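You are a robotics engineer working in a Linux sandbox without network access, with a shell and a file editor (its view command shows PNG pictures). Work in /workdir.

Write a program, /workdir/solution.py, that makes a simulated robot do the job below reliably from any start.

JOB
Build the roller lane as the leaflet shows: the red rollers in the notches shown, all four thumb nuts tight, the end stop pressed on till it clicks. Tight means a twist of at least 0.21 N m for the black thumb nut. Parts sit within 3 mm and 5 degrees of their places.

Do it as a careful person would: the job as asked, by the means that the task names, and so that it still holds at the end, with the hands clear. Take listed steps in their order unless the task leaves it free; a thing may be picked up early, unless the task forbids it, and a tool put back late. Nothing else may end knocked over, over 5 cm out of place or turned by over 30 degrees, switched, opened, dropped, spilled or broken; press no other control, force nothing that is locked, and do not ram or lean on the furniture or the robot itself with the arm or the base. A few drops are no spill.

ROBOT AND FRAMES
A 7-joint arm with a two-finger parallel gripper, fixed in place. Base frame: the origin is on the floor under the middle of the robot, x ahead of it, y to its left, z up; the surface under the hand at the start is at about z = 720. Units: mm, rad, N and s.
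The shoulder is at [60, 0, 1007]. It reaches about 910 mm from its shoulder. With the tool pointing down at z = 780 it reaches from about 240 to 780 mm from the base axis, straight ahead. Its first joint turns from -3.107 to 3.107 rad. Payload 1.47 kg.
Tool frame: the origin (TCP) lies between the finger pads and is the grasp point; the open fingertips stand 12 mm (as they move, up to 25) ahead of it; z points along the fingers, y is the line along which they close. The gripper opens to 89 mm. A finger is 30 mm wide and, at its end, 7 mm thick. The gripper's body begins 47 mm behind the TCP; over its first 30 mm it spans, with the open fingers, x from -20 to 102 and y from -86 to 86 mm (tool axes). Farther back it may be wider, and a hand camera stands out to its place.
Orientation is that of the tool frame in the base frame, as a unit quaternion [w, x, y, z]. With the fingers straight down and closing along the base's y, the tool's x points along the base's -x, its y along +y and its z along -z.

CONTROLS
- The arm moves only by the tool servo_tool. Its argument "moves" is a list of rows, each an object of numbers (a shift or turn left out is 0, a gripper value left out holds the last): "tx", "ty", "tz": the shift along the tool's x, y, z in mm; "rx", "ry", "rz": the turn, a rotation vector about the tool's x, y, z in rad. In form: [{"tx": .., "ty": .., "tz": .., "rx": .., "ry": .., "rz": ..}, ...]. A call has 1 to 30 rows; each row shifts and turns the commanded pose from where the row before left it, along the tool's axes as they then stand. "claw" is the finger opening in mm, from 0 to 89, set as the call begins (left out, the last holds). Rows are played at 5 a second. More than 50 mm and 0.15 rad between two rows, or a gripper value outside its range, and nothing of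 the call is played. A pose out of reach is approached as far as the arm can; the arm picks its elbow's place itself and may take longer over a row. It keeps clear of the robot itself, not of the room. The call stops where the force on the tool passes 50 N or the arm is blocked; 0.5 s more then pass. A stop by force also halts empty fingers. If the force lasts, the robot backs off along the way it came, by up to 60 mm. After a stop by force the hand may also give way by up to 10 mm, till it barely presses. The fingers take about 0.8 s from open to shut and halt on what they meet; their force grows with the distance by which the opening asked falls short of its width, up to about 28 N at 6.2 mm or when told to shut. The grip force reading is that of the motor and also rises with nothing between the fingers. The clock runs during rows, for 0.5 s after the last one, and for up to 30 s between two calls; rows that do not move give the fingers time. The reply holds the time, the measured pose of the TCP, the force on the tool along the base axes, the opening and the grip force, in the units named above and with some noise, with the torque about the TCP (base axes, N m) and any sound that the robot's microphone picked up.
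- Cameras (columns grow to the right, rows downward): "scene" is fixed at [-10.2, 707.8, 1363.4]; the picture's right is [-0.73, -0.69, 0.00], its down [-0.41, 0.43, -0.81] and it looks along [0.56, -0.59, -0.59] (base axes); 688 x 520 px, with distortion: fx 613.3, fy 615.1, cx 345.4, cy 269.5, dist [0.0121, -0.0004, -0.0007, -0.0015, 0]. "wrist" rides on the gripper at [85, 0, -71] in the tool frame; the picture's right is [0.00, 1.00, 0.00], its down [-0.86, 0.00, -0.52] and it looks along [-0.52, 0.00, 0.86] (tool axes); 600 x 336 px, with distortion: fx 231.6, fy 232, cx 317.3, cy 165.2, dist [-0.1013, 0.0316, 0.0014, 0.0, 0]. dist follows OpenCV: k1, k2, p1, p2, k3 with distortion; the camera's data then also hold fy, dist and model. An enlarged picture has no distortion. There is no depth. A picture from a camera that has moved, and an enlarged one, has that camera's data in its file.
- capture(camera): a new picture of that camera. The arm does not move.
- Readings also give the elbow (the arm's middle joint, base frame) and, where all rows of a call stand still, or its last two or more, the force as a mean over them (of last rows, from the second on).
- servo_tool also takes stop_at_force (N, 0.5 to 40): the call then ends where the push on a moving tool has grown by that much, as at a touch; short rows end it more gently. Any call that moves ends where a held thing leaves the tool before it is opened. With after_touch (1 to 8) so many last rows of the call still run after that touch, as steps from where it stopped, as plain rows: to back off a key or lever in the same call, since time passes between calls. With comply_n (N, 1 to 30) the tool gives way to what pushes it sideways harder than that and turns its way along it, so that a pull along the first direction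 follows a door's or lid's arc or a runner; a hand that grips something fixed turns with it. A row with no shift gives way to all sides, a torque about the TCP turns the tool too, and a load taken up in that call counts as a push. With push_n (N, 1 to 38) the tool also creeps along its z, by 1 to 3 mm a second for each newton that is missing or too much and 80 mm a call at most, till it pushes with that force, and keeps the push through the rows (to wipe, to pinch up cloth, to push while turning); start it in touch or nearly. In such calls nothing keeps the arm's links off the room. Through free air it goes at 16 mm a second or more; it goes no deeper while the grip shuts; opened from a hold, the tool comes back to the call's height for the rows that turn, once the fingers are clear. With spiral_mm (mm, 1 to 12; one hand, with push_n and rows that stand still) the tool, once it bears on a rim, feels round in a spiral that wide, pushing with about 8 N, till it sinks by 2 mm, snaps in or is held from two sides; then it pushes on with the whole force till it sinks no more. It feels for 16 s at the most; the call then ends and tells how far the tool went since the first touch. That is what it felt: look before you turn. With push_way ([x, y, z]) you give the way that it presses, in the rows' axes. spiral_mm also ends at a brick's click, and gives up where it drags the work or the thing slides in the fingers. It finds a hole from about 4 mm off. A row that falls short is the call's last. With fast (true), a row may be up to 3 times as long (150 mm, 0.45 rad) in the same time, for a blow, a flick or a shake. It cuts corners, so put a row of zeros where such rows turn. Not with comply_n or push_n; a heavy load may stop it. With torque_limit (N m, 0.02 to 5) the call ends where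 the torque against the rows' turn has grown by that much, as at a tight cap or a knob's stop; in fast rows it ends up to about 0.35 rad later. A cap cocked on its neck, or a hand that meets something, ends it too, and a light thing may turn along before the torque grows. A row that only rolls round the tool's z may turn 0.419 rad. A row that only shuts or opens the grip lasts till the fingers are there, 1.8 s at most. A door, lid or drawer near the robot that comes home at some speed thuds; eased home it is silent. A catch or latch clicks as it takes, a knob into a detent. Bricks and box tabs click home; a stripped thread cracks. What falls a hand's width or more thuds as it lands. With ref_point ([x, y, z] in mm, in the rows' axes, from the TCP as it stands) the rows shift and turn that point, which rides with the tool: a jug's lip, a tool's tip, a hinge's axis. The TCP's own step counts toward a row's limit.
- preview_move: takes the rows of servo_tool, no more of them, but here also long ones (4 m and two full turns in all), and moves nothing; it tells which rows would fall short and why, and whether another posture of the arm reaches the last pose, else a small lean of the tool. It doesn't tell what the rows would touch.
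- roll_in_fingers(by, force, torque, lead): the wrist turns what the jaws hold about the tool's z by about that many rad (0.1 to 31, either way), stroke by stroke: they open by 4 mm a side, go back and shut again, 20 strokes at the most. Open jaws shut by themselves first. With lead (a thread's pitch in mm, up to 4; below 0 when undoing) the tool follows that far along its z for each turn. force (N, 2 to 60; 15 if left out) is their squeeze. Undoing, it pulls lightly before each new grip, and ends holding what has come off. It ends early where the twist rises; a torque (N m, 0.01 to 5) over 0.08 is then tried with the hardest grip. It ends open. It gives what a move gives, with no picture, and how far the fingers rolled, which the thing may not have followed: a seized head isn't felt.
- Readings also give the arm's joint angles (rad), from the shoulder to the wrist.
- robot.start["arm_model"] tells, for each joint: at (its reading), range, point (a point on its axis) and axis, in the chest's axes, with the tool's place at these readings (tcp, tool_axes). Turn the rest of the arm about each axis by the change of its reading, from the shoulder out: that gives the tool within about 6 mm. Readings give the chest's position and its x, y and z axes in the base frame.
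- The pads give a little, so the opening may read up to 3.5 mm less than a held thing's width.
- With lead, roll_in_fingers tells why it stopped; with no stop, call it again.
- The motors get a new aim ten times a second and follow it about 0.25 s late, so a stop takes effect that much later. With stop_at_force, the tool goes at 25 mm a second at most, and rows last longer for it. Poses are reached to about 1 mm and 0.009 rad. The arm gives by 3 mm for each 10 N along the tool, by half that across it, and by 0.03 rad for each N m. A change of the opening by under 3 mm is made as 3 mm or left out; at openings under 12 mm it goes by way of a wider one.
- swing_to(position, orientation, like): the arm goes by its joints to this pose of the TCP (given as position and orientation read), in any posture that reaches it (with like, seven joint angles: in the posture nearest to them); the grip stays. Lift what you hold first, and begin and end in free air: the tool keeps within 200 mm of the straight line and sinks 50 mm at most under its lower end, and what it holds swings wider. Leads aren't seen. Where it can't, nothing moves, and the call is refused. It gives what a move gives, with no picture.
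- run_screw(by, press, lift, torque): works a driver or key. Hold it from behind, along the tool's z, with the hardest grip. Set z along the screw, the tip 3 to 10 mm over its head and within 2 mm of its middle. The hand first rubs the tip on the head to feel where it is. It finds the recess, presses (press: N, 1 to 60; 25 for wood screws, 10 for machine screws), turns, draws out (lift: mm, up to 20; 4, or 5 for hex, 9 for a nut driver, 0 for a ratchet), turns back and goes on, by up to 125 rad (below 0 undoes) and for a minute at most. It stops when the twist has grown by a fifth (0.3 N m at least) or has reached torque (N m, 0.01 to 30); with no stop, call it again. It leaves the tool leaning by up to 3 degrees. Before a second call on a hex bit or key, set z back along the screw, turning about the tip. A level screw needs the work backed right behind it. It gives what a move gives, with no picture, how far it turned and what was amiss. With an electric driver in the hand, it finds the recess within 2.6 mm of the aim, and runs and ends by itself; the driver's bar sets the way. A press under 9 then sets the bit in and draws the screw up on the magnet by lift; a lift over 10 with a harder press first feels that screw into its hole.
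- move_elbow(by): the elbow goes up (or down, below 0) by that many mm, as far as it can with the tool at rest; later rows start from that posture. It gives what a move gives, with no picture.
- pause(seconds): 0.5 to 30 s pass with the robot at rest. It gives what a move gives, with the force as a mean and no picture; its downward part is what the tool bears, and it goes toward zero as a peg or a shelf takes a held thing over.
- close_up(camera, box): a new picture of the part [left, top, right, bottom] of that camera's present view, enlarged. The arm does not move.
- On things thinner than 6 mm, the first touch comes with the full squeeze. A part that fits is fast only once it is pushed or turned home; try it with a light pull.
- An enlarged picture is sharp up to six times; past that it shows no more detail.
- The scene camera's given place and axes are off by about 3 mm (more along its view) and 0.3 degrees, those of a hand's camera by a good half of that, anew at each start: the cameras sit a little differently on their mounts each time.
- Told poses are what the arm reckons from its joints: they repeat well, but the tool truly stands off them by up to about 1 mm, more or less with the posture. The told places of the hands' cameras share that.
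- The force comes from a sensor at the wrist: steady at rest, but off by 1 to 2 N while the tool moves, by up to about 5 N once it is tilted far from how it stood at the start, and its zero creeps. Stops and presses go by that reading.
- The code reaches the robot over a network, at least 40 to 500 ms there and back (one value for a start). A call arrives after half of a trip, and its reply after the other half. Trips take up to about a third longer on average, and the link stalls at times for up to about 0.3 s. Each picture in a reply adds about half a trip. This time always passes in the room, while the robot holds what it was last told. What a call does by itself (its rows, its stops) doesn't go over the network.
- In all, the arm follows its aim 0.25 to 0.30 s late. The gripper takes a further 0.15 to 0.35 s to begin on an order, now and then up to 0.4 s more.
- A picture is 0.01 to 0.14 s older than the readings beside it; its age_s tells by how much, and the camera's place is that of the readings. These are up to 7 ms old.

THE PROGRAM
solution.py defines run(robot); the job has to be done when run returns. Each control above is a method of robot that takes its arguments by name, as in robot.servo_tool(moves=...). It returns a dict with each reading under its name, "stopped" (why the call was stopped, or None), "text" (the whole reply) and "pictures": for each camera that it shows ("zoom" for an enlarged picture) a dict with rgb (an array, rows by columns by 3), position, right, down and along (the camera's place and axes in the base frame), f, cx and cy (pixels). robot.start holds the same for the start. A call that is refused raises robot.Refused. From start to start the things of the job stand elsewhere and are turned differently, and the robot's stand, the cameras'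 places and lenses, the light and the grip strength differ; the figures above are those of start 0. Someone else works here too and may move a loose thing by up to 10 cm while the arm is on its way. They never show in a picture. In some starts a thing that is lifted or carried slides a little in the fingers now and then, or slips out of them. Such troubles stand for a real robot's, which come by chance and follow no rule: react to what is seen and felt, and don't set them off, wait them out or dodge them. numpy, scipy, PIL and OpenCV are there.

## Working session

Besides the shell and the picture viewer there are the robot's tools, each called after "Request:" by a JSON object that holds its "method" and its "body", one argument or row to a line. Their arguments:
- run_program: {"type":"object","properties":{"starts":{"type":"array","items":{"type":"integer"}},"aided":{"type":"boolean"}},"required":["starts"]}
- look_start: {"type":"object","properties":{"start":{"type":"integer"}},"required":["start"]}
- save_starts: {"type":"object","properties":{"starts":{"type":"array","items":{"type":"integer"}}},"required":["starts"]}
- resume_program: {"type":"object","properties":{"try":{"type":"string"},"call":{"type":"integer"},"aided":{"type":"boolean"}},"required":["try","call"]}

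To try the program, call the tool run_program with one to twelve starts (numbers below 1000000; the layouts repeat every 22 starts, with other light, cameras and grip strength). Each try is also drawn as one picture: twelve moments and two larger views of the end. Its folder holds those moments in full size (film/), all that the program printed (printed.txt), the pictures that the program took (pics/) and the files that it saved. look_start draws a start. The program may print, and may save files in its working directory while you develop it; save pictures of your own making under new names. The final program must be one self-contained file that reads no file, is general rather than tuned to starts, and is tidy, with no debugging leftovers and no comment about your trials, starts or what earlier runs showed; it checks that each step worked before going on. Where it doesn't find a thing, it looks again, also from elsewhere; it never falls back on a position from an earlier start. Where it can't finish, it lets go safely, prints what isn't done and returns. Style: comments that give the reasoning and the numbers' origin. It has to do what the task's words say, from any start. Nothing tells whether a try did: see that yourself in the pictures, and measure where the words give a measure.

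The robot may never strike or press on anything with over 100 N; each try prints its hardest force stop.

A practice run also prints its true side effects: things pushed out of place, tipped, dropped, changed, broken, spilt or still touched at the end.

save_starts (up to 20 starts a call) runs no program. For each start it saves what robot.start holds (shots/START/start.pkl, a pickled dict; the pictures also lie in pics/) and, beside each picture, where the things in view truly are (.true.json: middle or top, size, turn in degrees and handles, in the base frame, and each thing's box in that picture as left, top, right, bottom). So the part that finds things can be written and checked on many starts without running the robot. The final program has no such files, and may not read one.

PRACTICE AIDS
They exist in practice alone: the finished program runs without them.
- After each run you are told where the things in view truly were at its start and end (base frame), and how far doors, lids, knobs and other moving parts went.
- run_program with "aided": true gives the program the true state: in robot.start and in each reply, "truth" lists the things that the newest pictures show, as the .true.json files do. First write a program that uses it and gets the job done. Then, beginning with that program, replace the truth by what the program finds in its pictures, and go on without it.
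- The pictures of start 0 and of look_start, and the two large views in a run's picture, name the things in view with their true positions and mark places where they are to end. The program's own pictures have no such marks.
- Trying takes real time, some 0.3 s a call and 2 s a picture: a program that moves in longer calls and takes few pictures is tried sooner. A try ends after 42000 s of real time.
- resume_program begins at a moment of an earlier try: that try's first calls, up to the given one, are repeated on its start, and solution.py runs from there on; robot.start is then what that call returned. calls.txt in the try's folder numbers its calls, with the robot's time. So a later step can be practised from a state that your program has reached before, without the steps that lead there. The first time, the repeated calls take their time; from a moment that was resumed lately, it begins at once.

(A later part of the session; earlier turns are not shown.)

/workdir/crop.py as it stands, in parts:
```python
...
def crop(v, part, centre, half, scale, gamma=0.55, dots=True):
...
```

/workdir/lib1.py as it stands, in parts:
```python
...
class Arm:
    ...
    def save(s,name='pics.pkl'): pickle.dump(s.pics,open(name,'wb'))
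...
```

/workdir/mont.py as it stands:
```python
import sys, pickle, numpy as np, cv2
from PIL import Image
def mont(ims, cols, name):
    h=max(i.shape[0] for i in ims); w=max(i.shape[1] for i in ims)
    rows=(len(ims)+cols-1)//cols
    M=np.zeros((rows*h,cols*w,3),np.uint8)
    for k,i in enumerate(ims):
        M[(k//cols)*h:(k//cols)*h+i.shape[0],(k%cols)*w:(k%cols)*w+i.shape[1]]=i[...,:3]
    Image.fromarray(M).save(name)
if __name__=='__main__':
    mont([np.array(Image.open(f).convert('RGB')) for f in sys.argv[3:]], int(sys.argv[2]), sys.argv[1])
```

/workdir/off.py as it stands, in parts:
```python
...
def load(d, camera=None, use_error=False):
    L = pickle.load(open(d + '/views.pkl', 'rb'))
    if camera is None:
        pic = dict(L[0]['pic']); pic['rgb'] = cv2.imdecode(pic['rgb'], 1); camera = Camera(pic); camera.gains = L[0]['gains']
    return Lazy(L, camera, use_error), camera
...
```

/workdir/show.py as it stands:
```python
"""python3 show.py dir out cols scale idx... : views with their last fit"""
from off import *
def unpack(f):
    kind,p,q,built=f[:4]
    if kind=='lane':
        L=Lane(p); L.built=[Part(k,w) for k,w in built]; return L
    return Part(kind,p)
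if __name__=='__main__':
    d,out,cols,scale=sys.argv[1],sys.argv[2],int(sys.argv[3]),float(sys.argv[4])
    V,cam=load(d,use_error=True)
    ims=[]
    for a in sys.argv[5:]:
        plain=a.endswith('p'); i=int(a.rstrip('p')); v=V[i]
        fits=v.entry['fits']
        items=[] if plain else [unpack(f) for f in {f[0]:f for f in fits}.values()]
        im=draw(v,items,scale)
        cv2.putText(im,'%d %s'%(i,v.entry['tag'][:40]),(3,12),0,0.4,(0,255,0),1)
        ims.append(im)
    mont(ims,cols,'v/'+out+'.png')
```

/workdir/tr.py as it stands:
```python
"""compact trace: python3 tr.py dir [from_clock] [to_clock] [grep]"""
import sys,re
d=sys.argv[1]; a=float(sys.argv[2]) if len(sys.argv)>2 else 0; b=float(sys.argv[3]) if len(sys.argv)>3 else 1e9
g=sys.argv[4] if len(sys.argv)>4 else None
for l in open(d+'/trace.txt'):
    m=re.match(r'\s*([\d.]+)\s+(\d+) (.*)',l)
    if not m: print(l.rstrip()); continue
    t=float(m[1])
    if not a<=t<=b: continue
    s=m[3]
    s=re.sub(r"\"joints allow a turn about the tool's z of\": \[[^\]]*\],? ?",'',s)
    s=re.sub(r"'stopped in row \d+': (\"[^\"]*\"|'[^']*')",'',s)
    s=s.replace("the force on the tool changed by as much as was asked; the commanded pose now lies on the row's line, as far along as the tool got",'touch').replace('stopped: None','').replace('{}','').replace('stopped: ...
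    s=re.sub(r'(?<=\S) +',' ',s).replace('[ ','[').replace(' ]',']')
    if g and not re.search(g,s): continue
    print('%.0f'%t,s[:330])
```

View /workdir/v/a.png

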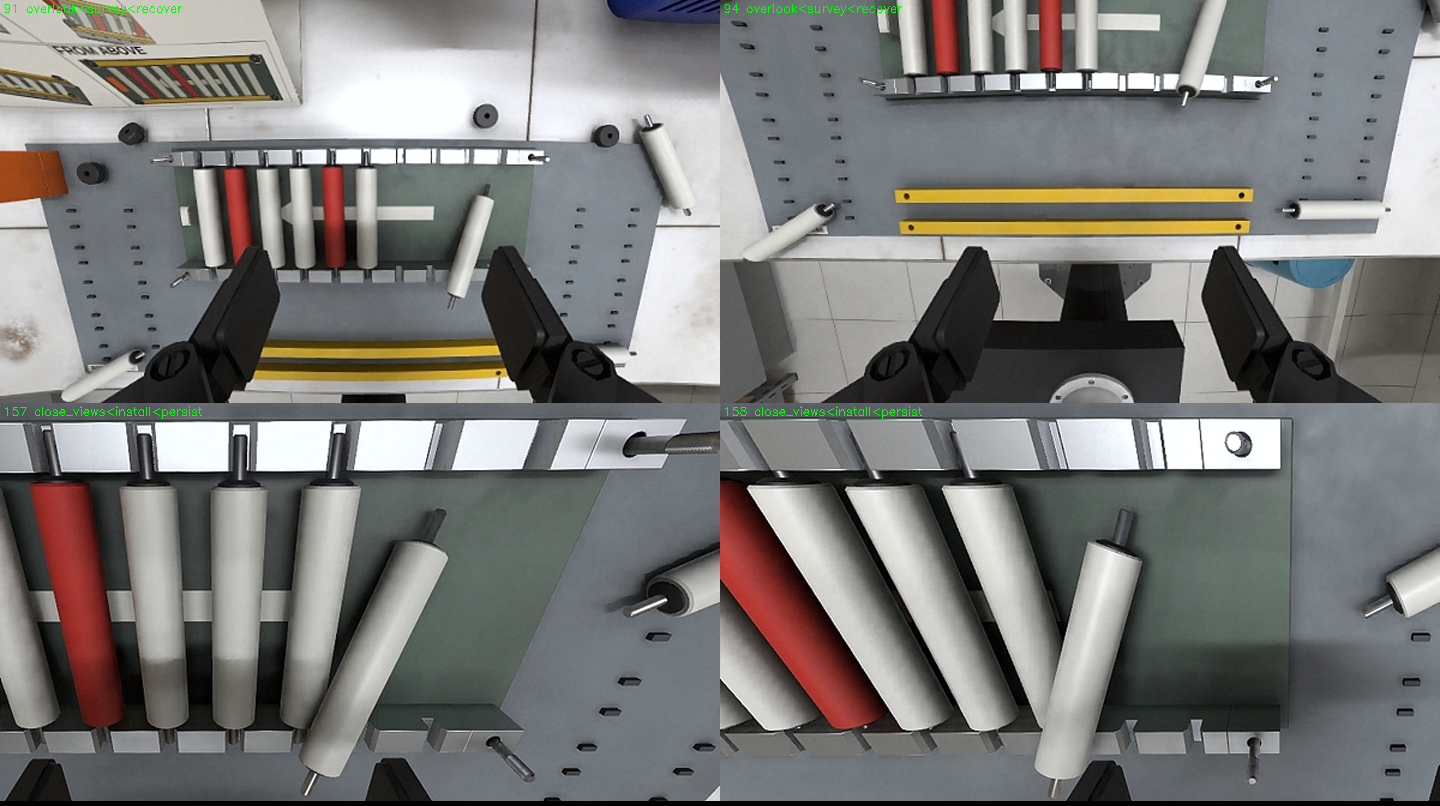

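View /workdir/v/b.png

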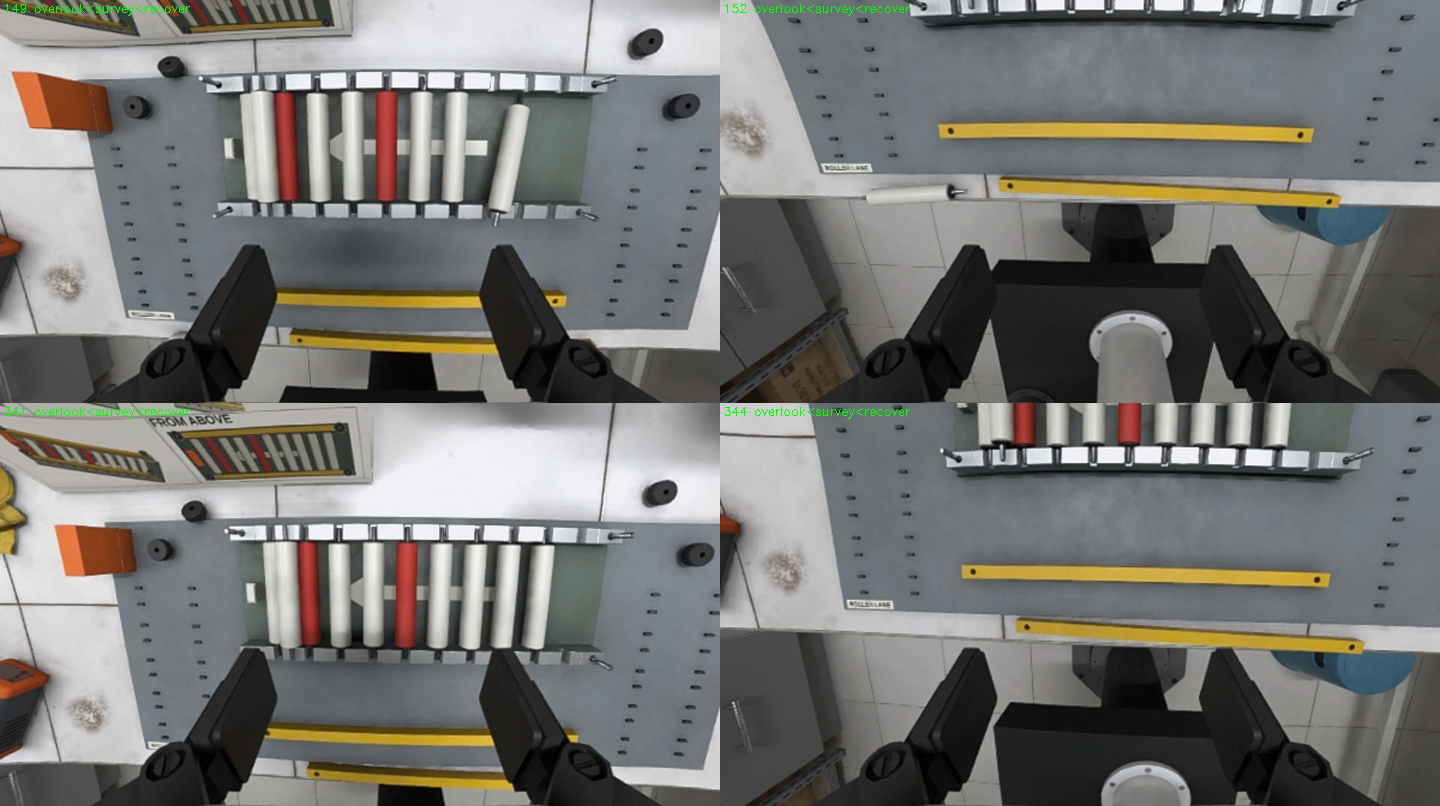

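```bash
cd /workdir && grep -n "SETBACK\|CHAOS" runs/026_start26/trace.txt | cut -c1-130; grep -n "SETBACK\|CHAOS" runs/026_start33/trace.txt | cut -c1-130; python3 tr.py runs/026_start33 0 520 'install|SETBACK|CHAOS|pick |inspect |feel|held|tip|->' | cut -c1-220
```

```text
17: 116.7   256  !! CHAOS drop rail at [ -1.08  13.47 116.74]
18: 119.9   258  !! SETBACK it slipped out of the fingers
130: 457.4   636  !! CHAOS drop white at [339.43 113.82  90.7 ]
131: 460.7   639  !! SETBACK it slipped out of the fingers
181: 631.3   879  !! CHAOS drop white at [313.73 201.92 110.87]
182: 634.8   882  !! SETBACK it slipped out of the fingers
248: 857.1  1242  !! CHAOS drop white at [258.13  93.18 110.14]
249: 860.4  1246  !! SETBACK it slipped out of the fingers
298:1037.2  1436  !! CHAOS drop guide at [ -0.   137.27 112.22]
299:1040.5  1439  !! SETBACK it slipped out of the fingers
339:1169.8  1564  !! SETBACK the hand had no room to grip it
359:1259.2  1652  !! SETBACK it had fallen over
379:1348.7  1743  !! SETBACK it had fallen over
418:1504.7  1887  !! CHAOS drop nut at [ -96.2  -103.16  107.98]
420:1508.0  1889  !! SETBACK it slipped out of the fingers
437:1578.4  1946   !! SETBACK the fingers missed it
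484:1888.9  2569  !! CHAOS drop nut at [276.97 -89.78 107.18]
486:1892.2  2573  !! SETBACK it slipped out of the fingers
520:2038.4  2756  !! SETBACK the hand has no room to set it down
545:2135.1  2858  !! SETBACK the hand has no room to set it down
627:2743.4  4027  !! SETBACK none is to be seen
646:2818.3  4088  !! SETBACK none is to be seen
663:2886.5  4144  !! SETBACK none is to be seen
684:2970.2  4213  !! SETBACK none is to be seen
697:3024.1  4257  !! SETBACK none is to be seen
716:3096.5  4319  !! SETBACK none is to be seen
729:3152.3  4367  !! SETBACK none is to be seen
750:3238.9  4439  !! SETBACK none is to be seen
17: 104.3   267  !! CHAOS drop rail at [  0.32 115.28 112.31]
18: 107.6   270  !! SETBACK it slipped out of the fingers
34: 203.5   405  !! SETBACK it slipped out of the fingers
77: 358.0   587  !! SETBACK it had fallen over
97: 463.4   734  !! SETBACK it had fallen over
117: 575.5   886  !! SETBACK it had fallen over
137: 684.9  1080  !! SETBACK it had fallen over
157: 789.7  1213  !! SETBACK it had fallen over
177: 899.5  1337  !! SETBACK it had fallen over
197:1008.7  1449  !! SETBACK it had fallen over
218:1121.2  1577  !! SETBACK it had fallen over
56 install rail [0. -71. 14.] call 36
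56  inspect rail [0.41 115.16 8.45] tilt 0.00 q 0.99 call 36
92   fit inspect rail views [17, 18] q 1.00 [1. 1.] moved [-0.17 0.09 -0.28] [2.8 -0.7 0.8]
92  pick rail [0.24 115.25 8.17] tilt 0.00 q 1.00 call 40
95   fit pick rail views [17, 18, 19] q 0.97 [1. 1. 0.95] moved [-0.07 -0.13 0.36] [0.2 -1.7 -0.6]
96   . feel{ 5.0} pos [509.0, -31.2, 762.5] F [0.4, 0.2, 0.2] M [-0.02, 0.08, -0.01] op 25.5 
103   held [-0.25 -0. 22.07] x [-1. 0. -0.] z [0. -0. -1.] open 16.0 lean [-0. 0. 0.] joints [-0.4 0.21 0.34 2.3 -0.12 0.64 1.59] model roll 1.51
104  !! CHAOS drop rail at [0.32 115.28 112.31]
108  !! SETBACK it slipped out of the fingers
149 install rail [0. -71. 14.] call 76
149  inspect rail [-1.12 156.13 9.73] tilt 0.01 q 0.95 call 76
186   fit inspect rail views [30, 31] q 1.00 [1. 1.] moved [0.86 0.25 -1.44] [-2.1 -1. -1.1]
186  pick rail [-0.26 156.39 8.29] tilt 0.00 q 1.00 call 80
193   fit pick rail views [30, 31, 32] q 0.92 [1. 1. 0.86] moved [-0.04 -0.09 -0.13] [-0.4 1.1 -0.2]
194   . feel{ 5.0} pos [468.0, -30.6, 761.3] F [0.2, -0.4, 0.0] M [0.06, 0.01, -0.01] op 26.5 
202   held [-0.68 0. 21.34] x [-1. 0. -0.] z [0. -0. -1.] open 16.0 lean [-0. 0. 0.] joints [1.11 0.23 -1.16 2.45 0.36 0.64 1.23] model roll 1.50
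202  . servo_tool pos [503.6, -30.1, 845.4] F [0.3, -0.2, 0.3] M [0.03, 0.03, -0.01] op 0.0 row 4: the held thing left the tool; the commanded pose is now the measured one 
204  !! SETBACK it slipped out of the fingers
245 install rail [0. -71. 14.] call 114
245  inspect rail [1.62 154.03 9.11] tilt 0.00 q 0.99 call 114
283   fit inspect rail views [43, 44] q 1.00 [1. 1.] moved [0.15 0.04 -1.07] [0.2 -2.5 1.2]
283  pick rail [1.77 154.08 8.04] tilt 0.00 q 1.00 call 118
286   fit pick rail views [43, 44, 45] q 0.93 [1. 1. 0.88] moved [-0.02 -0.13 0.2] [-0.1 -1.7 -0.4]
286   . feel{ 5.0} pos [470.7, -29.4, 761.2] F [0.5, 0.1, 0.3] M [-0.01, 0.07, -0.02] op 32.5 
294   held [-0.07 0. 21.26] x [-1. 0. 0.] z [-0. -0. -1.] open 16.0 lean [0. 0. 0.] joints [-0.72 0.12 0.64 2.45 -0.12 0.6 1.59] model roll 1.50
298   held [-0.31 -0.3 20.77] x [-1. -0. -0.] z [0. -0. -1.] open 16.0 lean [0. -0. 0.] joints [-0.44 0.75 0.55 1.41 -0.41 1.09 1.74] model roll 1.52
302   . feel{ 4.0} pos [694.9, -31.5, 821.4] F [0.6, -0.5, -4.0] M [0.08, 0.09, -0.02] op 16.0 
304   . feel{ 4.0} pos [695.8, -31.7, 767.6] F [-0.1, -0.7, -1.9] M [0.18, 0.01, 0.01] op 16.0 row 19: touch 
309   -> True
324 install rail [0. 71. 14.] call 146
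324  inspect rail [0.14 104.91 2.83] tilt 1.57 q 1.00 call 146
331   fit inspect rail views [53, 54] q 0.97 [0.94 1.] moved [0.19 1.27 0.11] [4. -2.9 -2.4]
331   -> 0 []
331  tip_over rail [0.32 105.03 1.56] tilt 1.56 q 0.97 call 150
331   pick rail [0.32 105.03 1.56] tilt 1.56 q 0.97 call 150
334    fit pick rail views [53, 54, 55] q 0.96 [0.95 1. 0.95] moved [-0.07 -0.37 -0.17] [0. 0.7 -2.7]
335    . feel{ 5.0} pos [519.8, -31.2, 759.7] F [0.5, -0.4, 0.5] M [0.05, 0.07, -0.01] op 43.5 
343    held [-0.1 -0. 25.78] x [-1. -0. 0.] z [-0. 1. -0.] open 28.0 lean [0. 0.01 0.] joints [-0.56 0.27 0.5 2.26 -0.2 0.66 1.64] model roll 1.49
345   . feel{ 4.0} pos [522.5, -31.6, 761.2] F [0.7, -0.1, -1.1] M [0.02, -0.26, -0.02] op 28.0 row 15: touch 
358   -> True
358  !! SETBACK it had fallen over
399 install rail [0. 71. 14.] call 191
399  inspect rail [-1.53 124.73 3.05] tilt 1.57 q 0.99 call 191
432   fit inspect rail views [66, 67] q 1.00 [1. 1.] moved [0.59 1.31 0.29] [-3.2 2.2 -1.6]
432   -> 0 []
432  tip_over rail [-0.94 125.03 1.74] tilt 1.57 q 1.00 call 195
432   pick rail [-0.94 125.03 1.74] tilt 1.57 q 1.00 call 195
439    fit pick rail views [66, 67, 68] q 0.94 [1. 1. 0.9] moved [0.01 -0.15 -0.09] [-0.6 -0.3 1.1]
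440    . feel{ 5.0} pos [499.3, -30.8, 759.9] F [0.8, -0.4, 0.4] M [0.05, 0.13, -0.02] op 44.0 
449    held [0.15 -0. 26.12] x [-1. 0. 0.] z [0. 1. -0.] open 28.0 lean [0. -0. 0.] joints [1.11 0.47 -1.18 2.31 0.66 0.75 1.03] model roll 1.50
451   . feel{ 4.0} pos [521.8, -30.9, 761.3] F [0.8, 0.4, -1.2] M [-0.05, -0.22, -0.01] op 28.0 row 14: touch 
463   -> True
463  !! SETBACK it had fallen over
505 install rail [0. 71. 14.] call 236
505  inspect rail [-1. 125.65 3.05] tilt 1.58 q 1.00 call 236
```

```bash
cd /workdir && awk '$1>=203 && $1<=211' runs/026_start33/joints.txt | cut -c1-130; python3 tr.py runs/025_start22 0 5000 'tip_over|inspect |feel|held|SETB' | cut -c1-200 | head -30; python3 - <<'E'
import pickle,numpy as np
np.set_printoptions(precision=2,suppress=True,linewidth=200)
L=pickle.load(open('runs/026_start33/views.pkl','rb'))
for i in (54,67,80,93,106):
    for f in L[i]['fits'][-1:]: print(i,f[0],f[1][:3,3],'z',f[1][:3,2],'y',f[1][:3,1],f[2])
E
python3 show.py runs/026_start33 a 3 0.8 53 54 55 66 67 68
```

```text
203 450.8 servo_tool [523.0, -31.3, 801.1] [-0.227, -0.668, 0.671, 0.23] j [0.548, 0.955, -0.866, 1.463, 0.496, 1.689, 1.154] elbo
204 454.5 servo_tool [521.8, -30.9, 761.3] [-0.227, -0.668, 0.671, 0.23] j [0.532, 1.011, -0.826, 1.475, 0.525, 1.618, 1.154] elbo
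205 456.1 servo_tool [521.8, -30.9, 761.3] [-0.227, -0.668, 0.671, 0.23] j [0.532, 1.011, -0.826, 1.475, 0.525, 1.618, 1.155] elbo
206 456.9 servo_tool [521.8, -30.8, 761.3] [-0.227, -0.668, 0.671, 0.23] j [0.532, 1.011, -0.826, 1.475, 0.525, 1.618, 1.155] elbo
207 459.7 servo_tool [546.5, -31.3, 767.2] [-0.227, -0.668, 0.671, 0.23] j [0.463, 1.063, -0.803, 1.321, 0.525, 1.689, 1.182] elbo
208 461.0 servo_tool [546.5, -31.3, 767.2] [-0.228, -0.667, 0.671, 0.229] j [0.463, 1.063, -0.803, 1.321, 0.525, 1.689, 1.182] elb
209 461.8 servo_tool [546.5, -31.3, 767.2] [-0.228, -0.667, 0.671, 0.229] j [0.463, 1.063, -0.803, 1.321, 0.525, 1.689, 1.182] elb
210 463.4 servo_tool [583.0, -31.8, 815.3] [-0.228, -0.667, 0.671, 0.229] j [0.337, 1.11, -0.777, 1.011, 0.51, 1.885, 1.239] elbow
211 465.0 servo_tool [582.8, -31.3, 843.2] [-0.228, -0.667, 0.671, 0.229] j [0.33, 1.077, -0.78, 0.984, 0.492, 1.937, 1.244] elbow
336  inspect rail [0.74 102.77 2.95] tilt 1.57 q 0.99 call 172
368   fit inspect rail views [6, 7] q 0.99 [1. 0.98] moved [-0.22 0.91 0.7] [8. 2. 0.7]
368  tip_over rail [0.52 103.47 2.03] tilt 1.57 q 0.99 call 176
373    . feel{ 5.0} pos [470.6, 21.2, 759.4] F [0.3, -0.1, 0.1] M [0.02, 0.03, 0.01] op 43.5 
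381    held [-0.51 0. 26.26] x [1. 0. 0.] z [0. -1. 0.] open 28.0 lean [0. 0.01 0.] joints [0.46 0.11 -0.41 2.45 0.08 0.6 -1.58] model roll -1.52
383   . feel{ 4.0} pos [447.6, 21.8, 761.1] F [0.0, 0.2, -0.3] M [0.01, -0.04, 0.03] op 28.0 
395  !! SETBACK it had fallen over
435  inspect rail [1.73 127.61 9.15] tilt 0.00 q 0.97 call 217
466   fit inspect rail views [19, 20] q 1.00 [1. 1.] moved [-0.53 0.37 -0.58] [-0.5 -2.3 -0.5]
470   . feel{ 5.0} pos [446.4, 21.6, 761.1] F [0.3, -0.2, -0.2] M [0.02, 0.03, 0.01] op 32.1 
477   held [-0.22 -0. 21.1] x [1. -0. -0.] z [-0. 0. -1.] open 16.0 lean [-0. -0. 0.] joints [0.65 0.03 -0.59 2.54 0.03 0.57 -1.53] model roll -1.51
479   held [-0.46 0.09 20.52] x [1. 0. -0.] z [-0. 0. -1.] open 16.0 lean [-0.01 -0. 0.] joints [0.63 0.1 -0.58 2.31 0.07 0.75 -1.57] model roll -1.51
483   . feel{ 4.0} pos [502.8, 20.8, 821.0] F [0.3, 0.0, -4.8] M [0.0, 0.05, 0.01] op 16.0 
486   . feel{ 4.0} pos [502.7, 21.3, 766.9] F [0.1, 0.0, -2.6] M [-0.01, 0.05, -0.08] op 16.0 row 19: touch 
505 inspect guide [0.17 196.87 2.72] tilt 0.00 q 1.00 call 249
512  fit inspect guide views [29, 30] q 1.00 [1. 1.] moved [-0.39 0.4 -0.44] [1.2 0.5 -1.]
512 tip_over guide [-0.21 197.27 2.28] tilt 1.57 q 1.00 call 253
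516   . feel{ 5.0} pos [377.0, 19.7, 759.8] F [0.6, 0.3, 0.0] M [-0.03, 0.09, 0.0] op 31.6 
523   held [0.73 -0. 26.18] x [1. -0. -0.01] z [0. 1. 0.] open 16.0 lean [0.01 0.01 0.] joints [0.89 -0.27 -0.89 2.77 -0.37 0.58 -1.24] model roll -1.52
533  . feel{ 4.0} pos [397.3, 21.1, 757.7] F [0.5, 0.5, 1.0] M [-0.13, 0.02, -0.03] op 16.0 row 14: touch 
585 inspect guide [2.3 182.05 2.55] tilt 1.58 q 1.00 call 295
602  fit inspect guide views [42, 43] q 1.00 [1. 1.] moved [-0.75 0.1 -0.56] [1.4 1.9 1.3]
602 tip_over guide [1.54 182.6 2.65] tilt 1.58 q 1.00 call 299
610   . feel{ 5.0} pos [391.5, 21.9, 760.3] F [0.4, 0.0, -0.1] M [0.0, 0.06, 0.0] op 32.1 
618   held [-0.01 0. 26.01] x [1. -0. 0.] z [0. 1. -0.] open 16.0 lean [-0. 0.01 0.] joints [0.83 -0.19 -0.81 2.72 -0.25 0.58 -1.33] model roll -1.51
627  . feel{ 4.0} pos [396.6, 19.7, 757.8] F [0.3, 0.2, 1.3] M [-0.1, 0.02, 0.0] op 16.0 row 14: touch 
54 rail [519.43 -31.03 733.82] z [-1.   -0.    0.01] y [-0.01  0.   -1.  ] 0.963276836158192
67 rail [499.41 -31.01 733.78] z [-1.    0.01 -0.  ] y [ 0. -0. -1.] 0.9369627507163324
80 rail [498.55 -30.74 733.83] z [-1.    0.01 -0.  ] y [ 0.  0. -1.] 0.9398280802292264
93 rail [499.89 -30.88 733.92] z [-1.  0. -0.] y [ 0. -0. -1.] 0.9426934097421203
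106 rail [497.35 -31.11 733.88] z [-1.    0.01  0.  ] y [-0. -0. -1.] 0.9426934097421203
```

View /workdir/v/a.png

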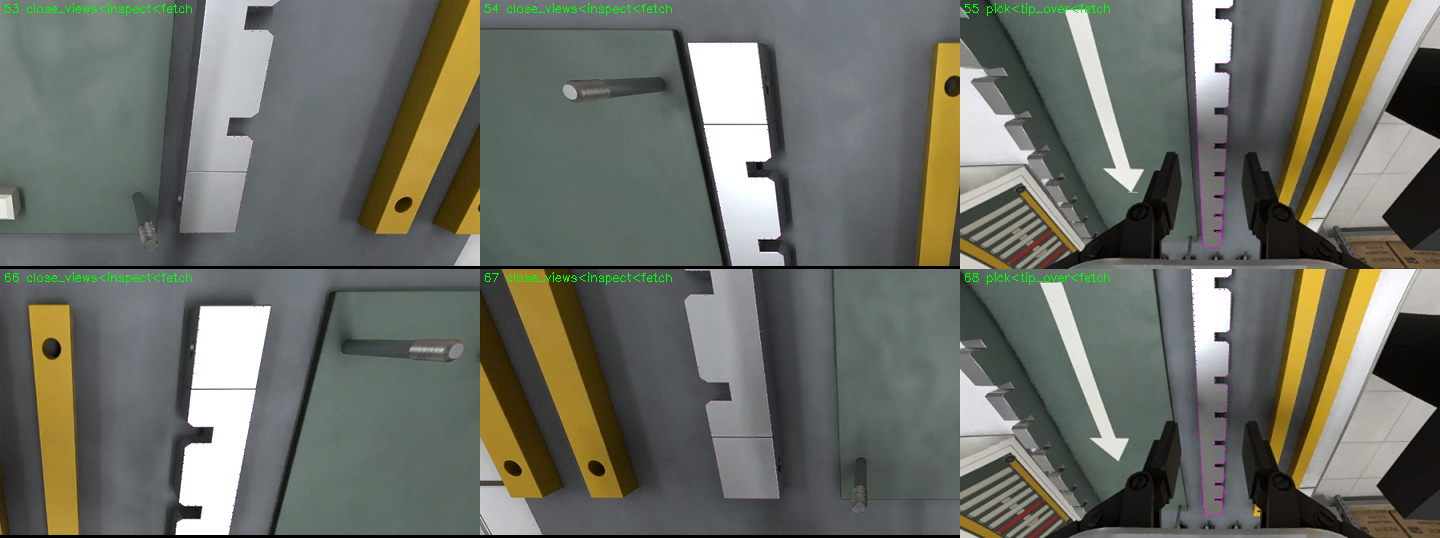

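```bash
cd /workdir && python3 tr.py runs/026_start26 1885 2200 'install|SETBACK|CHAOS|pick |inspect |feel|held|tip|->|loose|set_down|stopover|hold' | cut -c1-220; python3 tr.py runs/026_start26 2600 2830 'install|SETBACK|inspect |loose' | cut -c1-200
```

```text
1888   held [-8.42 0. 20.62] x [0.41 0.9 0.13] z [0.31 0. -0.95] open 28.0 lean [0.03 -0.31 0.] joints [0.6 1.07 -0.1 0.99 -0.07 0.8 0.52] model roll 0.56
1889  !! CHAOS drop nut at [276.97 -89.78 107.18]
1892  !! SETBACK it slipped out of the fingers
1933   loose stop [392. -53. 29.] 0.98; nut [318. -72. 0.] 0.75; nut [563. 161. 1.] 0.53; nut [210. 84. 7.] 0.48
1933 install nut [-205. 71. 52.25] call 923
1933  inspect nut [317.77 -72.34 0.35] tilt 0.08 q 0.75 call 923
1942   fit inspect nut views [296, 297] q 0.93 [0.91 0.96] moved [-0.36 1.05 3.81] [3066.1 0.6 -83.9]
1942   fit inspect nut views [296, 297] q 0.95 [0.91 0.99] moved [0.01 -0.03 0.] [-0. -0. -0.]
1942  stopover nut [318.59 -71.8 4.19] tilt 3.14 q 0.95 call 927
1942   -> 11 (array([0.78, 167. , 15.]), array([0., 1., 0.]))
1942  pick nut [318.59 -71.8 4.19] tilt 3.14 q 0.95 call 927
1976   fit pick nut views [296, 297, 298] q 0.82 [0.91 0.95 0.59] moved [-0.04 0.14 0.21] [-0. 0. -0.]
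1977   . feel{ 5.0} pos [691.9, 377.2, 756.1] F [2.1, -3.0, 1.8] M [0.09, 0.22, 0.31] op 38.1 
1985   held [-7.88 -0. 23.21] x [0.22 0.94 0.24] z [-0.75 0. 0.67] open 27.2 lean [0.8 -0.27 0.] joints [-0.12 1.05 0.78 1.55 0.28 0.23 -1.32] model roll -1.76
1985  set_down call 934
1990   . feel{ 4.0} pos [456.5, 91.5, 756.7] F [-2.0, 0.3, -0.7] M [-0.11, -0.25, 0.2] op 27.2 
1997  inspect nut [0.16 166.83 13.08] tilt 1.57 q 0.82 call 939
2004   fit inspect nut views [299, 300] q 0.92 [0.9 0.95] moved [-0.37 -4.2 0.66] [-26.5 -6.7 262.4]
2004  pick nut [-0.5 168.28 9.12] tilt 1.54 q 0.92 call 943
2011   fit pick nut views [299, 300, 301] q 0.84 [0.9 0.95 0.47] moved [0.01 0.03 0.01] [-0.6 -0.8 -0.]
2012   . feel{ 5.0} pos [456.0, 58.5, 756.7] F [1.6, -1.2, 1.7] M [0.03, 0.19, 0.09] op 44.0 
2020   held [2.22 0. 19.68] x [0. 1. -0.] z [-0.87 -0. -0.5] open 27.7 lean [0.49 -0. 0.] joints [0.36 0.14 -0.41 2.45 0.84 0.78 -2.29] model roll -2.22
2024  measure_hold call 951
2024   fit measure_hold nut views [302] q 0.74 [0.74] moved [0.19 0.81 -0.21] [32.1 -0.2 0.]
2024   fit measure_hold nut views [302] q 0.93 [0.93] moved [0.28 -1.2 0.43] [94.5 -5.9 -0.4]
2024   held [1.25 0.28 20.51] x [-0.01 1. -0.] z [-0.91 -0.01 -0.41] open 27.7 lean [-1.01 -0.27 0.] joints [0.53 0.4 -0.45 2.23 -1.28 0.91 -0.68] model roll -0.69
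2038  !! SETBACK the hand has no room to set it down
2041  set_down call 962
2044   . feel{ 4.0} pos [456.1, 60.7, 757.9] F [1.5, -1.2, 2.3] M [0.02, 0.19, 0.08] op 27.7 row 15: touch 
2092   loose stop [392. -54. 28.] 0.98; nut [347. -74. 3.] 0.89; nut [-4. 169. 6.] 0.63; nut [225. 294. 1.] 0.47
2092 install nut [-205. 71. 52.25] call 992
2092  inspect nut [-4.43 169.18 5.93] tilt 0.20 q 0.63 call 992
2102   fit inspect nut views [318, 319] q 0.92 [0.88 0.96] moved [-0.55 4.29 2.2] [1347.3 -13.3 49.6]
2102  pick nut [-0.66 169.59 8.95] tilt 1.55 q 0.92 call 996
2108   fit pick nut views [318, 319, 320] q 0.83 [0.85 0.96 0.53] moved [0.04 0.23 0.17] [-0.7 3.6 0.]
2109   . feel{ 5.0} pos [455.3, 57.0, 756.5] F [1.7, -1.3, 1.6] M [0.04, 0.19, 0.1] op 44.0 
2117   held [2.97 -0. 19.4] x [-0. 1. 0.] z [-0.87 0. -0.5] open 28.0 lean [0.5 0.01 0.] joints [0.53 0.17 -0.59 2.44 0.86 0.82 -2.33] model roll -2.24
2121  measure_hold call 1004
2121   fit measure_hold nut views [321] q 0.75 [0.75] moved [0.23 0.8 -0.22] [26.6 0.4 0.]
2121   fit measure_hold nut views [321] q 0.91 [0.91] moved [0.28 -4.09 1.09] [122.6 -4.3 -0.3]
2121   held [-0.01 0.28 22.4] x [-0. 1. -0.] z [-0.92 -0. -0.39] open 28.0 lean [-1.01 -0.27 0.] joints [0.72 0.45 -0.66 2.24 -1.22 0.83 -0.7] model roll -0.69
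2135  !! SETBACK the hand has no room to set it down
2138  set_down call 1015
2140   . feel{ 4.0} pos [454.5, 60.5, 758.9] F [1.4, -0.5, 1.1] M [-0.02, 0.18, 0.06] op 28.0 
2195   loose stop [392. -54. 28.] 0.99; nut [347. -74. 2.] 0.75; nut [-4. 166. 6.] 0.62; nut [-36. 47. 53.] 0.49
2195 install nut [-205. 71. 52.25] call 1045
2195  inspect nut [-35.78 46.97 53.47] tilt 0.11 q 0.49 call 1045
2722 install nut [205. -71. 52.25] call 1143
2722  inspect nut [-2.55 50.05 37.78] tilt 0.19 q 0.49 call 1143
2727   fit inspect nut views [365, 366] q 0.50 [0.54 0.46] moved [-0.24 -4.76 4.65] [-196. 2212.2 2027.2]
2727  inspect nut [70.2 -49.49 51.47] tilt 0.07 q 0.46 call 1147
2733   fit inspect nut views [367, 368] q 0.53 [0.53 0.54] moved [0.59 -4.26 -2.22] [37.2 1446.4 2743.]
2733  inspect nut [81.07 58.08 7.83] tilt 0.16 q 0.46 call 1151
2738   fit inspect nut views [369, 370] q 0.52 [0.47 0.58] moved [3.67 -2.39 2.95] [-237.2 1095.1 2932.9]
2738  inspect nut [-190.05 52.15 24.56] tilt 0.17 q 0.46 call 1155
2743   fit inspect nut views [371, 372] q 0.47 [0.3 0.66] moved [2.82 3.53 6.38] [1680.6 -179.6 78.3]
2743  !! SETBACK none is to be seen
2785   loose stop [393. -53. 28.] 1.00; nut [-147. -49. 26.] 0.54
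2785 install nut [205. -71. 52.25] call 1185
2785  inspect nut [-147.48 -48.85 26.49] tilt 0.30 q 0.54 call 1185
2794   fit inspect nut views [383, 384] q 0.56 [0.6 0.53] moved [-1.68 -5.17 -0.99] [183.6 -2620.4 -1716.3]
2794  inspect nut [71.56 -48.45 24.78] tilt 0.42 q 0.50 call 1189
2800   fit inspect nut views [385, 386] q 0.62 [0.57 0.7] moved [-0.09 4. 2.84] [2311.4 -62.2 118.1]
2800  inspect nut [-116.69 -47.97 8.36] tilt 0.20 q 0.49 call 1193
2805   fit inspect nut views [387, 388] q 0.60 [0.62 0.57] moved [0.97 -1.29 3.6] [1103.3 1295.7 1074.1]
2805  inspect nut [-229.13 -77.27 39.45] tilt 0.19 q 0.48 call 1197
2810   fit inspect nut views [389, 390] q 0.34 [0.1 0.59] moved [-0.55 2.41 -2.63] [694.4 25.1 1004.5]
2810  inspect nut [563.38 162.51 2.82] tilt 0.12 q 0.48 call 1201
2818   fit inspect nut views [391, 392] q 0.36 [0.27 0.44] moved [2.32 2.36 5.13] [1412.8 -553.7 -444.8]
2818  !! SETBACK none is to be seen
```

```bash
cd /workdir && python3 tr.py runs/026_start26 2195 2725 'install|SETBACK|CHAOS|pick |inspect nut \[|held|loose|set_down|stopover|tighten' | cut -c1-200;  python3 show.py runs/026_start26 a 3 0.9 377p 378p 379p 380p 381p 382p
```

```text
2195   loose stop [392. -54. 28.] 0.99; nut [347. -74. 2.] 0.75; nut [-4. 166. 6.] 0.62; nut [-36. 47. 53.] 0.49
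2195 install nut [-205. 71. 52.25] call 1045
2195  inspect nut [-35.78 46.97 53.47] tilt 0.11 q 0.49 call 1045
2206  inspect nut [-3.98 165.78 5.77] tilt 0.28 q 0.62 call 1049
2211  pick nut [-1.32 166.44 8.97] tilt 1.55 q 0.90 call 1053
2217   fit pick nut views [339, 340, 341] q 0.84 [0.75 0.96 0.8] moved [0.09 0.44 0.3] [3.5 4.4 0.]
2226   held [1.99 -0. 19.31] x [-0. 1. 0.] z [-0.87 0. -0.5] open 27.2 lean [0.5 0.01 0.] joints [-0.36 0.14 0.3 2.44 0.71 0.73 -2.23] model roll -2.23
2231   held [-0.25 -0.05 19.98] x [-0.01 1. -0.01] z [-0.79 -0.01 -0.62] open 27.2 lean [-1.02 -0.27 0.] joints [-0.11 0.38 0.24 2.22 -1.44 1.14 -0.63] model roll -0.68
2259   . servo_tool {'push_n': 6.0, 'spiral_mm': 2.0, 'push_way': [0.7851621847579078, 0.012454138274530352, 0.6191649522268101]} pos [556.9, -149.4, 804.9] F [3.1, -4.0, 3.5] M [-0.03, 0.14, 0.21] op
2269  tighten [-205. 71. 52.25] call 1080
2478 install nut [-205. -71. 52.25] call 1102
2478  inspect nut [347.39 -73.7 2.25] tilt 0.21 q 0.75 call 1102
2485  pick nut [346.28 -73.15 3.53] tilt 0.00 q 0.96 call 1106
2491   fit pick nut views [354, 355, 356] q 0.94 [0.95 0.97 0.91] moved [-0.02 -0.08 0.09] [-0. -0. 0.]
2500   held [6.16 0. 21.95] x [0.57 0.81 0.12] z [0.21 -0. -0.98] open 27.2 lean [0.17 -0.12 0.] joints [0.45 1.11 0.21 0.88 -0.12 0.97 -0.36] model roll -0.45
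2505   held [5.23 0.41 22.23] x [0.57 0.81 0.12] z [0.2 -0. -0.98] open 27.2 lean [-0.02 -0.21 0.] joints [-0.15 0.56 -0.07 1.7 0.1 0.68 -0.18] model roll -0.15
2510   . servo_tool {'push_n': 6.0, 'spiral_mm': 2.0, 'push_way': [-0.20429556179213804, -0.00029933665738057644, 0.9789092061215893]} pos [683.3, -134.1, 810.7] F [0.4, 0.0, 1.0] M [0.0, -0.01, -0.03
2518  tighten [-205. -71. 52.25] call 1123
2722 install nut [205. -71. 52.25] call 1143
2722  inspect nut [-2.55 50.05 37.78] tilt 0.19 q 0.49 call 1143
```

View /workdir/v/a.png

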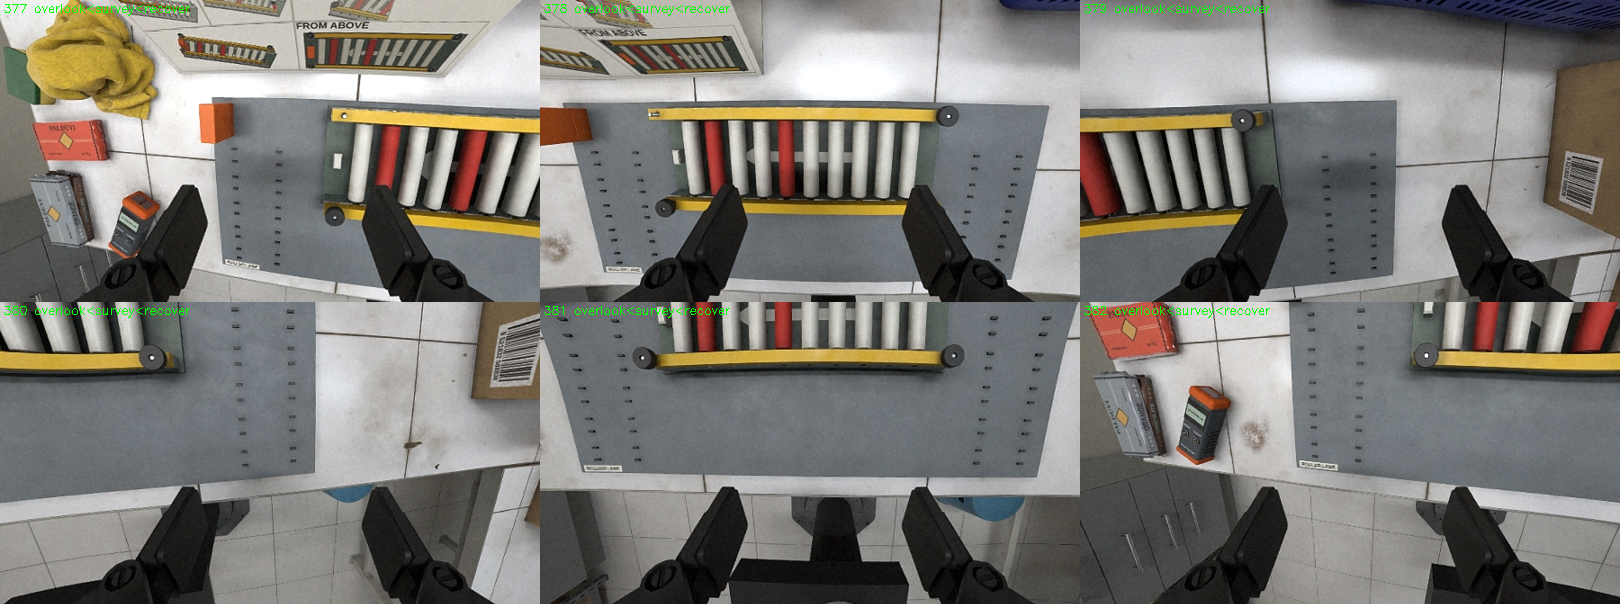

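```bash
cd /workdir && python3 tr.py runs/026_start26 1380 1890 'install|SETBACK|CHAOS|pick |inspect nut \[|held|loose|set_down|stopover|tighten|feel|hear' | cut -c1-230;  cat runs/026_start26/printed.txt | tail -5
```

```text
1397   loose guide [1. 182. 2.] 0.99; stop [392. -53. 29.] 0.99; nut [304. -99. -2.] 0.95; nut [-137. -123. -2.] 0.94; nut [-311. -14. 3.] 0.93; nut [346. -73. 4.] 0.90
1397 install guide [0. 71. 36.] call 709
1410  pick guide [0.36 182.34 2.28] tilt 0.00 q 1.00 call 713
1413   fit pick guide views [225, 226, 227] q 1.00 [1. 1. 1.] moved [-0.06 0.2 0.22] [0.1 -3.1 0.4]
1414   . feel{ 5.0} pos [441.3, 70.9, 759.3] F [-0.2, -0.7, 0.6] M [0.1, -0.03, -0.01] op 31.6 
1422   held [-0.22 0. 25.23] x [1. 0. -0.] z [-0. 0. -1.] open 16.0 lean [-0. -0. 0.] joints [-0.03 0.03 0.21 2.54 -0.02 0.56 -1.37] model roll -1.38
1424   held [-0.22 0.31 25.23] x [1. 0. -0.] z [-0. 0. -1.] open 16.0 lean [-0. -0. 0.] joints [-0.1 0.25 0.26 2.1 -0.09 0.8 -1.36] model roll -1.42
1440   . feel{ 4.0} pos [552.9, 70.8, 819.2] F [0.2, -0.7, -0.3] M [0.09, 0.02, -0.02] op 16.0 
1443   . feel{ 4.0} pos [553.4, 70.4, 793.1] F [-0.4, -0.2, 1.9] M [0.1, 0.06, 0.01] op 16.0 row 10: touch 
1461 install nut [205. 71. 52.25] call 755
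1461  inspect nut [-137.13 -122.39 -2.3] tilt 0.03 q 0.94 call 755
1468  pick nut [-137.63 -122.42 -2.76] tilt 0.00 q 0.90 call 759
1494   fit pick nut views [242, 243, 244] q 0.91 [0.91 0.88 0.94] moved [-0.09 0.04 -0.16] [0. -0. 0.]
1495   . feel{ 5.0} pos [751.8, -65.0, 749.9] F [0.1, -0.6, 0.1] M [0.08, 0.02, -0.01] op 44.5 
1503   held [8.08 0. 20.94] x [-0.89 -0.45 0.09] z [-0.1 -0. -0.99] open 27.2 lean [0.05 -0.09 0.] joints [0.21 0.99 -0.54 1.18 0.59 1.03 2.28] model roll 2.52
1505  !! CHAOS drop nut at [-96.2 -103.16 107.98]
1505  . servo_tool {'claw': 38.0} pos [696.6, 25.8, 840.9] F [0.1, -0.4, 0.2] M [0.04, 0.0, 0.0] op 38.4 {'mean force': [0.15, -0.46, 0.49], 'heard': 'thud'}
1508  !! SETBACK it slipped out of the fingers
1550   loose stop [392. -53. 28.] 0.96; nut [-311. -14. 3.] 0.93; nut [304. -99. -2.] 0.90; nut [346. -73. 3.] 0.88; nut [-114. -48. 25.] 0.56
1550 install nut [205. 71. 52.25] call 795
1550  inspect nut [-114.31 -47.72 25.19] tilt 0.21 q 0.56 call 795
1559  inspect nut [-311.2 -14.45 2.53] tilt 0.01 q 0.93 call 799
1564  pick nut [-311.93 -13.81 3.05] tilt 0.00 q 0.94 call 803
1567   fit pick nut views [257, 258, 259] q 0.92 [0.94 0.92 0.91] moved [-0.06 -0.07 0.03] [0. -0. 0.]
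1568   . feel{ 5.0} pos [638.3, -241.8, 755.6] F [-0.3, -0.2, 0.7] M [0.02, -0.07, -0.01] op 44.0 
1578   !! SETBACK the fingers missed it
1619   loose stop [393. -53. 28.] 0.98; nut [-345. 68. 2.] 0.94; nut [304. -99. -2.] 0.93; nut [346. -74. 4.] 0.80; nut [-145. -54. 8.] 0.51
1619 install nut [205. 71. 52.25] call 838
1619  inspect nut [-145.26 -54.26 7.84] tilt 0.15 q 0.51 call 838
1630  inspect nut [-344.75 67.7 2.45] tilt 0.02 q 0.94 call 842
1634  pick nut [-345.1 68.34 2.83] tilt 0.00 q 0.96 call 846
1638   fit pick nut views [272, 273, 274] q 0.95 [0.95 0.97 0.92] moved [-0.02 0.01 0.03] [0. -0. 0.]
1639   . feel{ 5.0} pos [555.8, -275.1, 755.0] F [0.2, -0.4, 0.8] M [0.04, -0.01, -0.01] op 44.0 
1647   held [0.15 -0. 20.5] x [0.96 -0.29 -0.] z [-0. 0. -1.] open 27.7 lean [0. 0. 0.] joints [-0.14 0.57 -0.42 1.81 0.31 0.82 -0.41] model roll -0.21
1653   held [-0.13 0.41 19.95] x [0.96 -0.29 -0.] z [-0. 0. -1.] open 27.7 lean [0. 0. 0.] joints [0.68 0.46 -0.19 1.8 0.11 0.89 0.73] model roll 0.80
1656   . feel{ 4.0} pos [553.9, 275.2, 818.5] F [-0.7, -0.4, 0.8] M [-0.01, -0.07, -0.01] op 27.7 row 6: touch 
1658   . servo_tool {'push_n': 6.0, 'spiral_mm': 2.0, 'push_way': [0.002376664702155469, -0.004287942396204684, 0.9999879824352389]} pos [552.9, 275.2, 811.1] F [0.4, 0.1, 0.8] M [0.03, 0.02, 0.01] op 27.7 row 3: it sank and bears
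1665  tighten [205. 71. 52.25] call 863
1668   . feel{ 5.0} pos [553.6, 274.7, 811.7] F [0.5, -0.4, 0.8] M [0.04, 0.04, -0.01] op 41.7 
1867 install nut [-205. 71. 52.25] call 883
1867  inspect nut [304.09 -99.15 -1.82] tilt 0.05 q 0.93 call 883
1872  pick nut [303.8 -99.33 -1.87] tilt 0.00 q 0.94 call 887
1879   fit pick nut views [283, 284, 285] q 0.93 [0.95 0.96 0.87] moved [-0.13 -0.12 0.15] [-0. 0. 0.]
1880   . feel{ 5.0} pos [724.9, 374.8, 752.0] F [0.1, -0.6, -0.1] M [0.07, -0.03, 0.02] op 38.4 
1888   held [-8.42 0. 20.62] x [0.41 0.9 0.13] z [0.31 0. -0.95] open 28.0 lean [0.03 -0.31 0.] joints [0.6 1.07 -0.1 0.99 -0.07 0.8 0.52] model roll 0.56
1889  !! CHAOS drop nut at [276.97 -89.78 107.18]
1889  . servo_tool {'claw': 38.0} pos [677.5, 231.9, 840.7] F [0.0, -0.4, 0.0] M [0.04, -0.03, 0.01] op 38.1 {'mean force': [-0.38, -0.48, -0.11], 'heard': 'thud'}
thumb nut: none is to be seen
thumb nut: none is to be seen
thumb nut: none is to be seen
Gave up at: thumb nut. Not built: thumb nut, end stop.
calls 1465 real 4443
```

```bash
cd /workdir && cat ends.py; python3 -c "
from PIL import Image
im=Image.open('runs/026_start26/film.png'); print(im.size)
w,h=im.size
im.crop((0,int(h*0.52),w,h)).save('v/a.png')"
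```

```text
"""python3 ends.py RUN starts... : the end views"""
import sys, numpy as np
from PIL import Image
from mont import mont
import cv2
ims=[]
for s in sys.argv[2:]:
    im=np.array(Image.open('runs/%s_start%s/film.png'%(sys.argv[1],s)).convert('RGB'))[600:,:].copy()
    cv2.putText(im,s,(3,20),0,0.7,(0,255,0),2); ims.append(im)
mont(ims,1 if len(ims)<4 else 2,'v/ends.png')
(1280, 1000)
```

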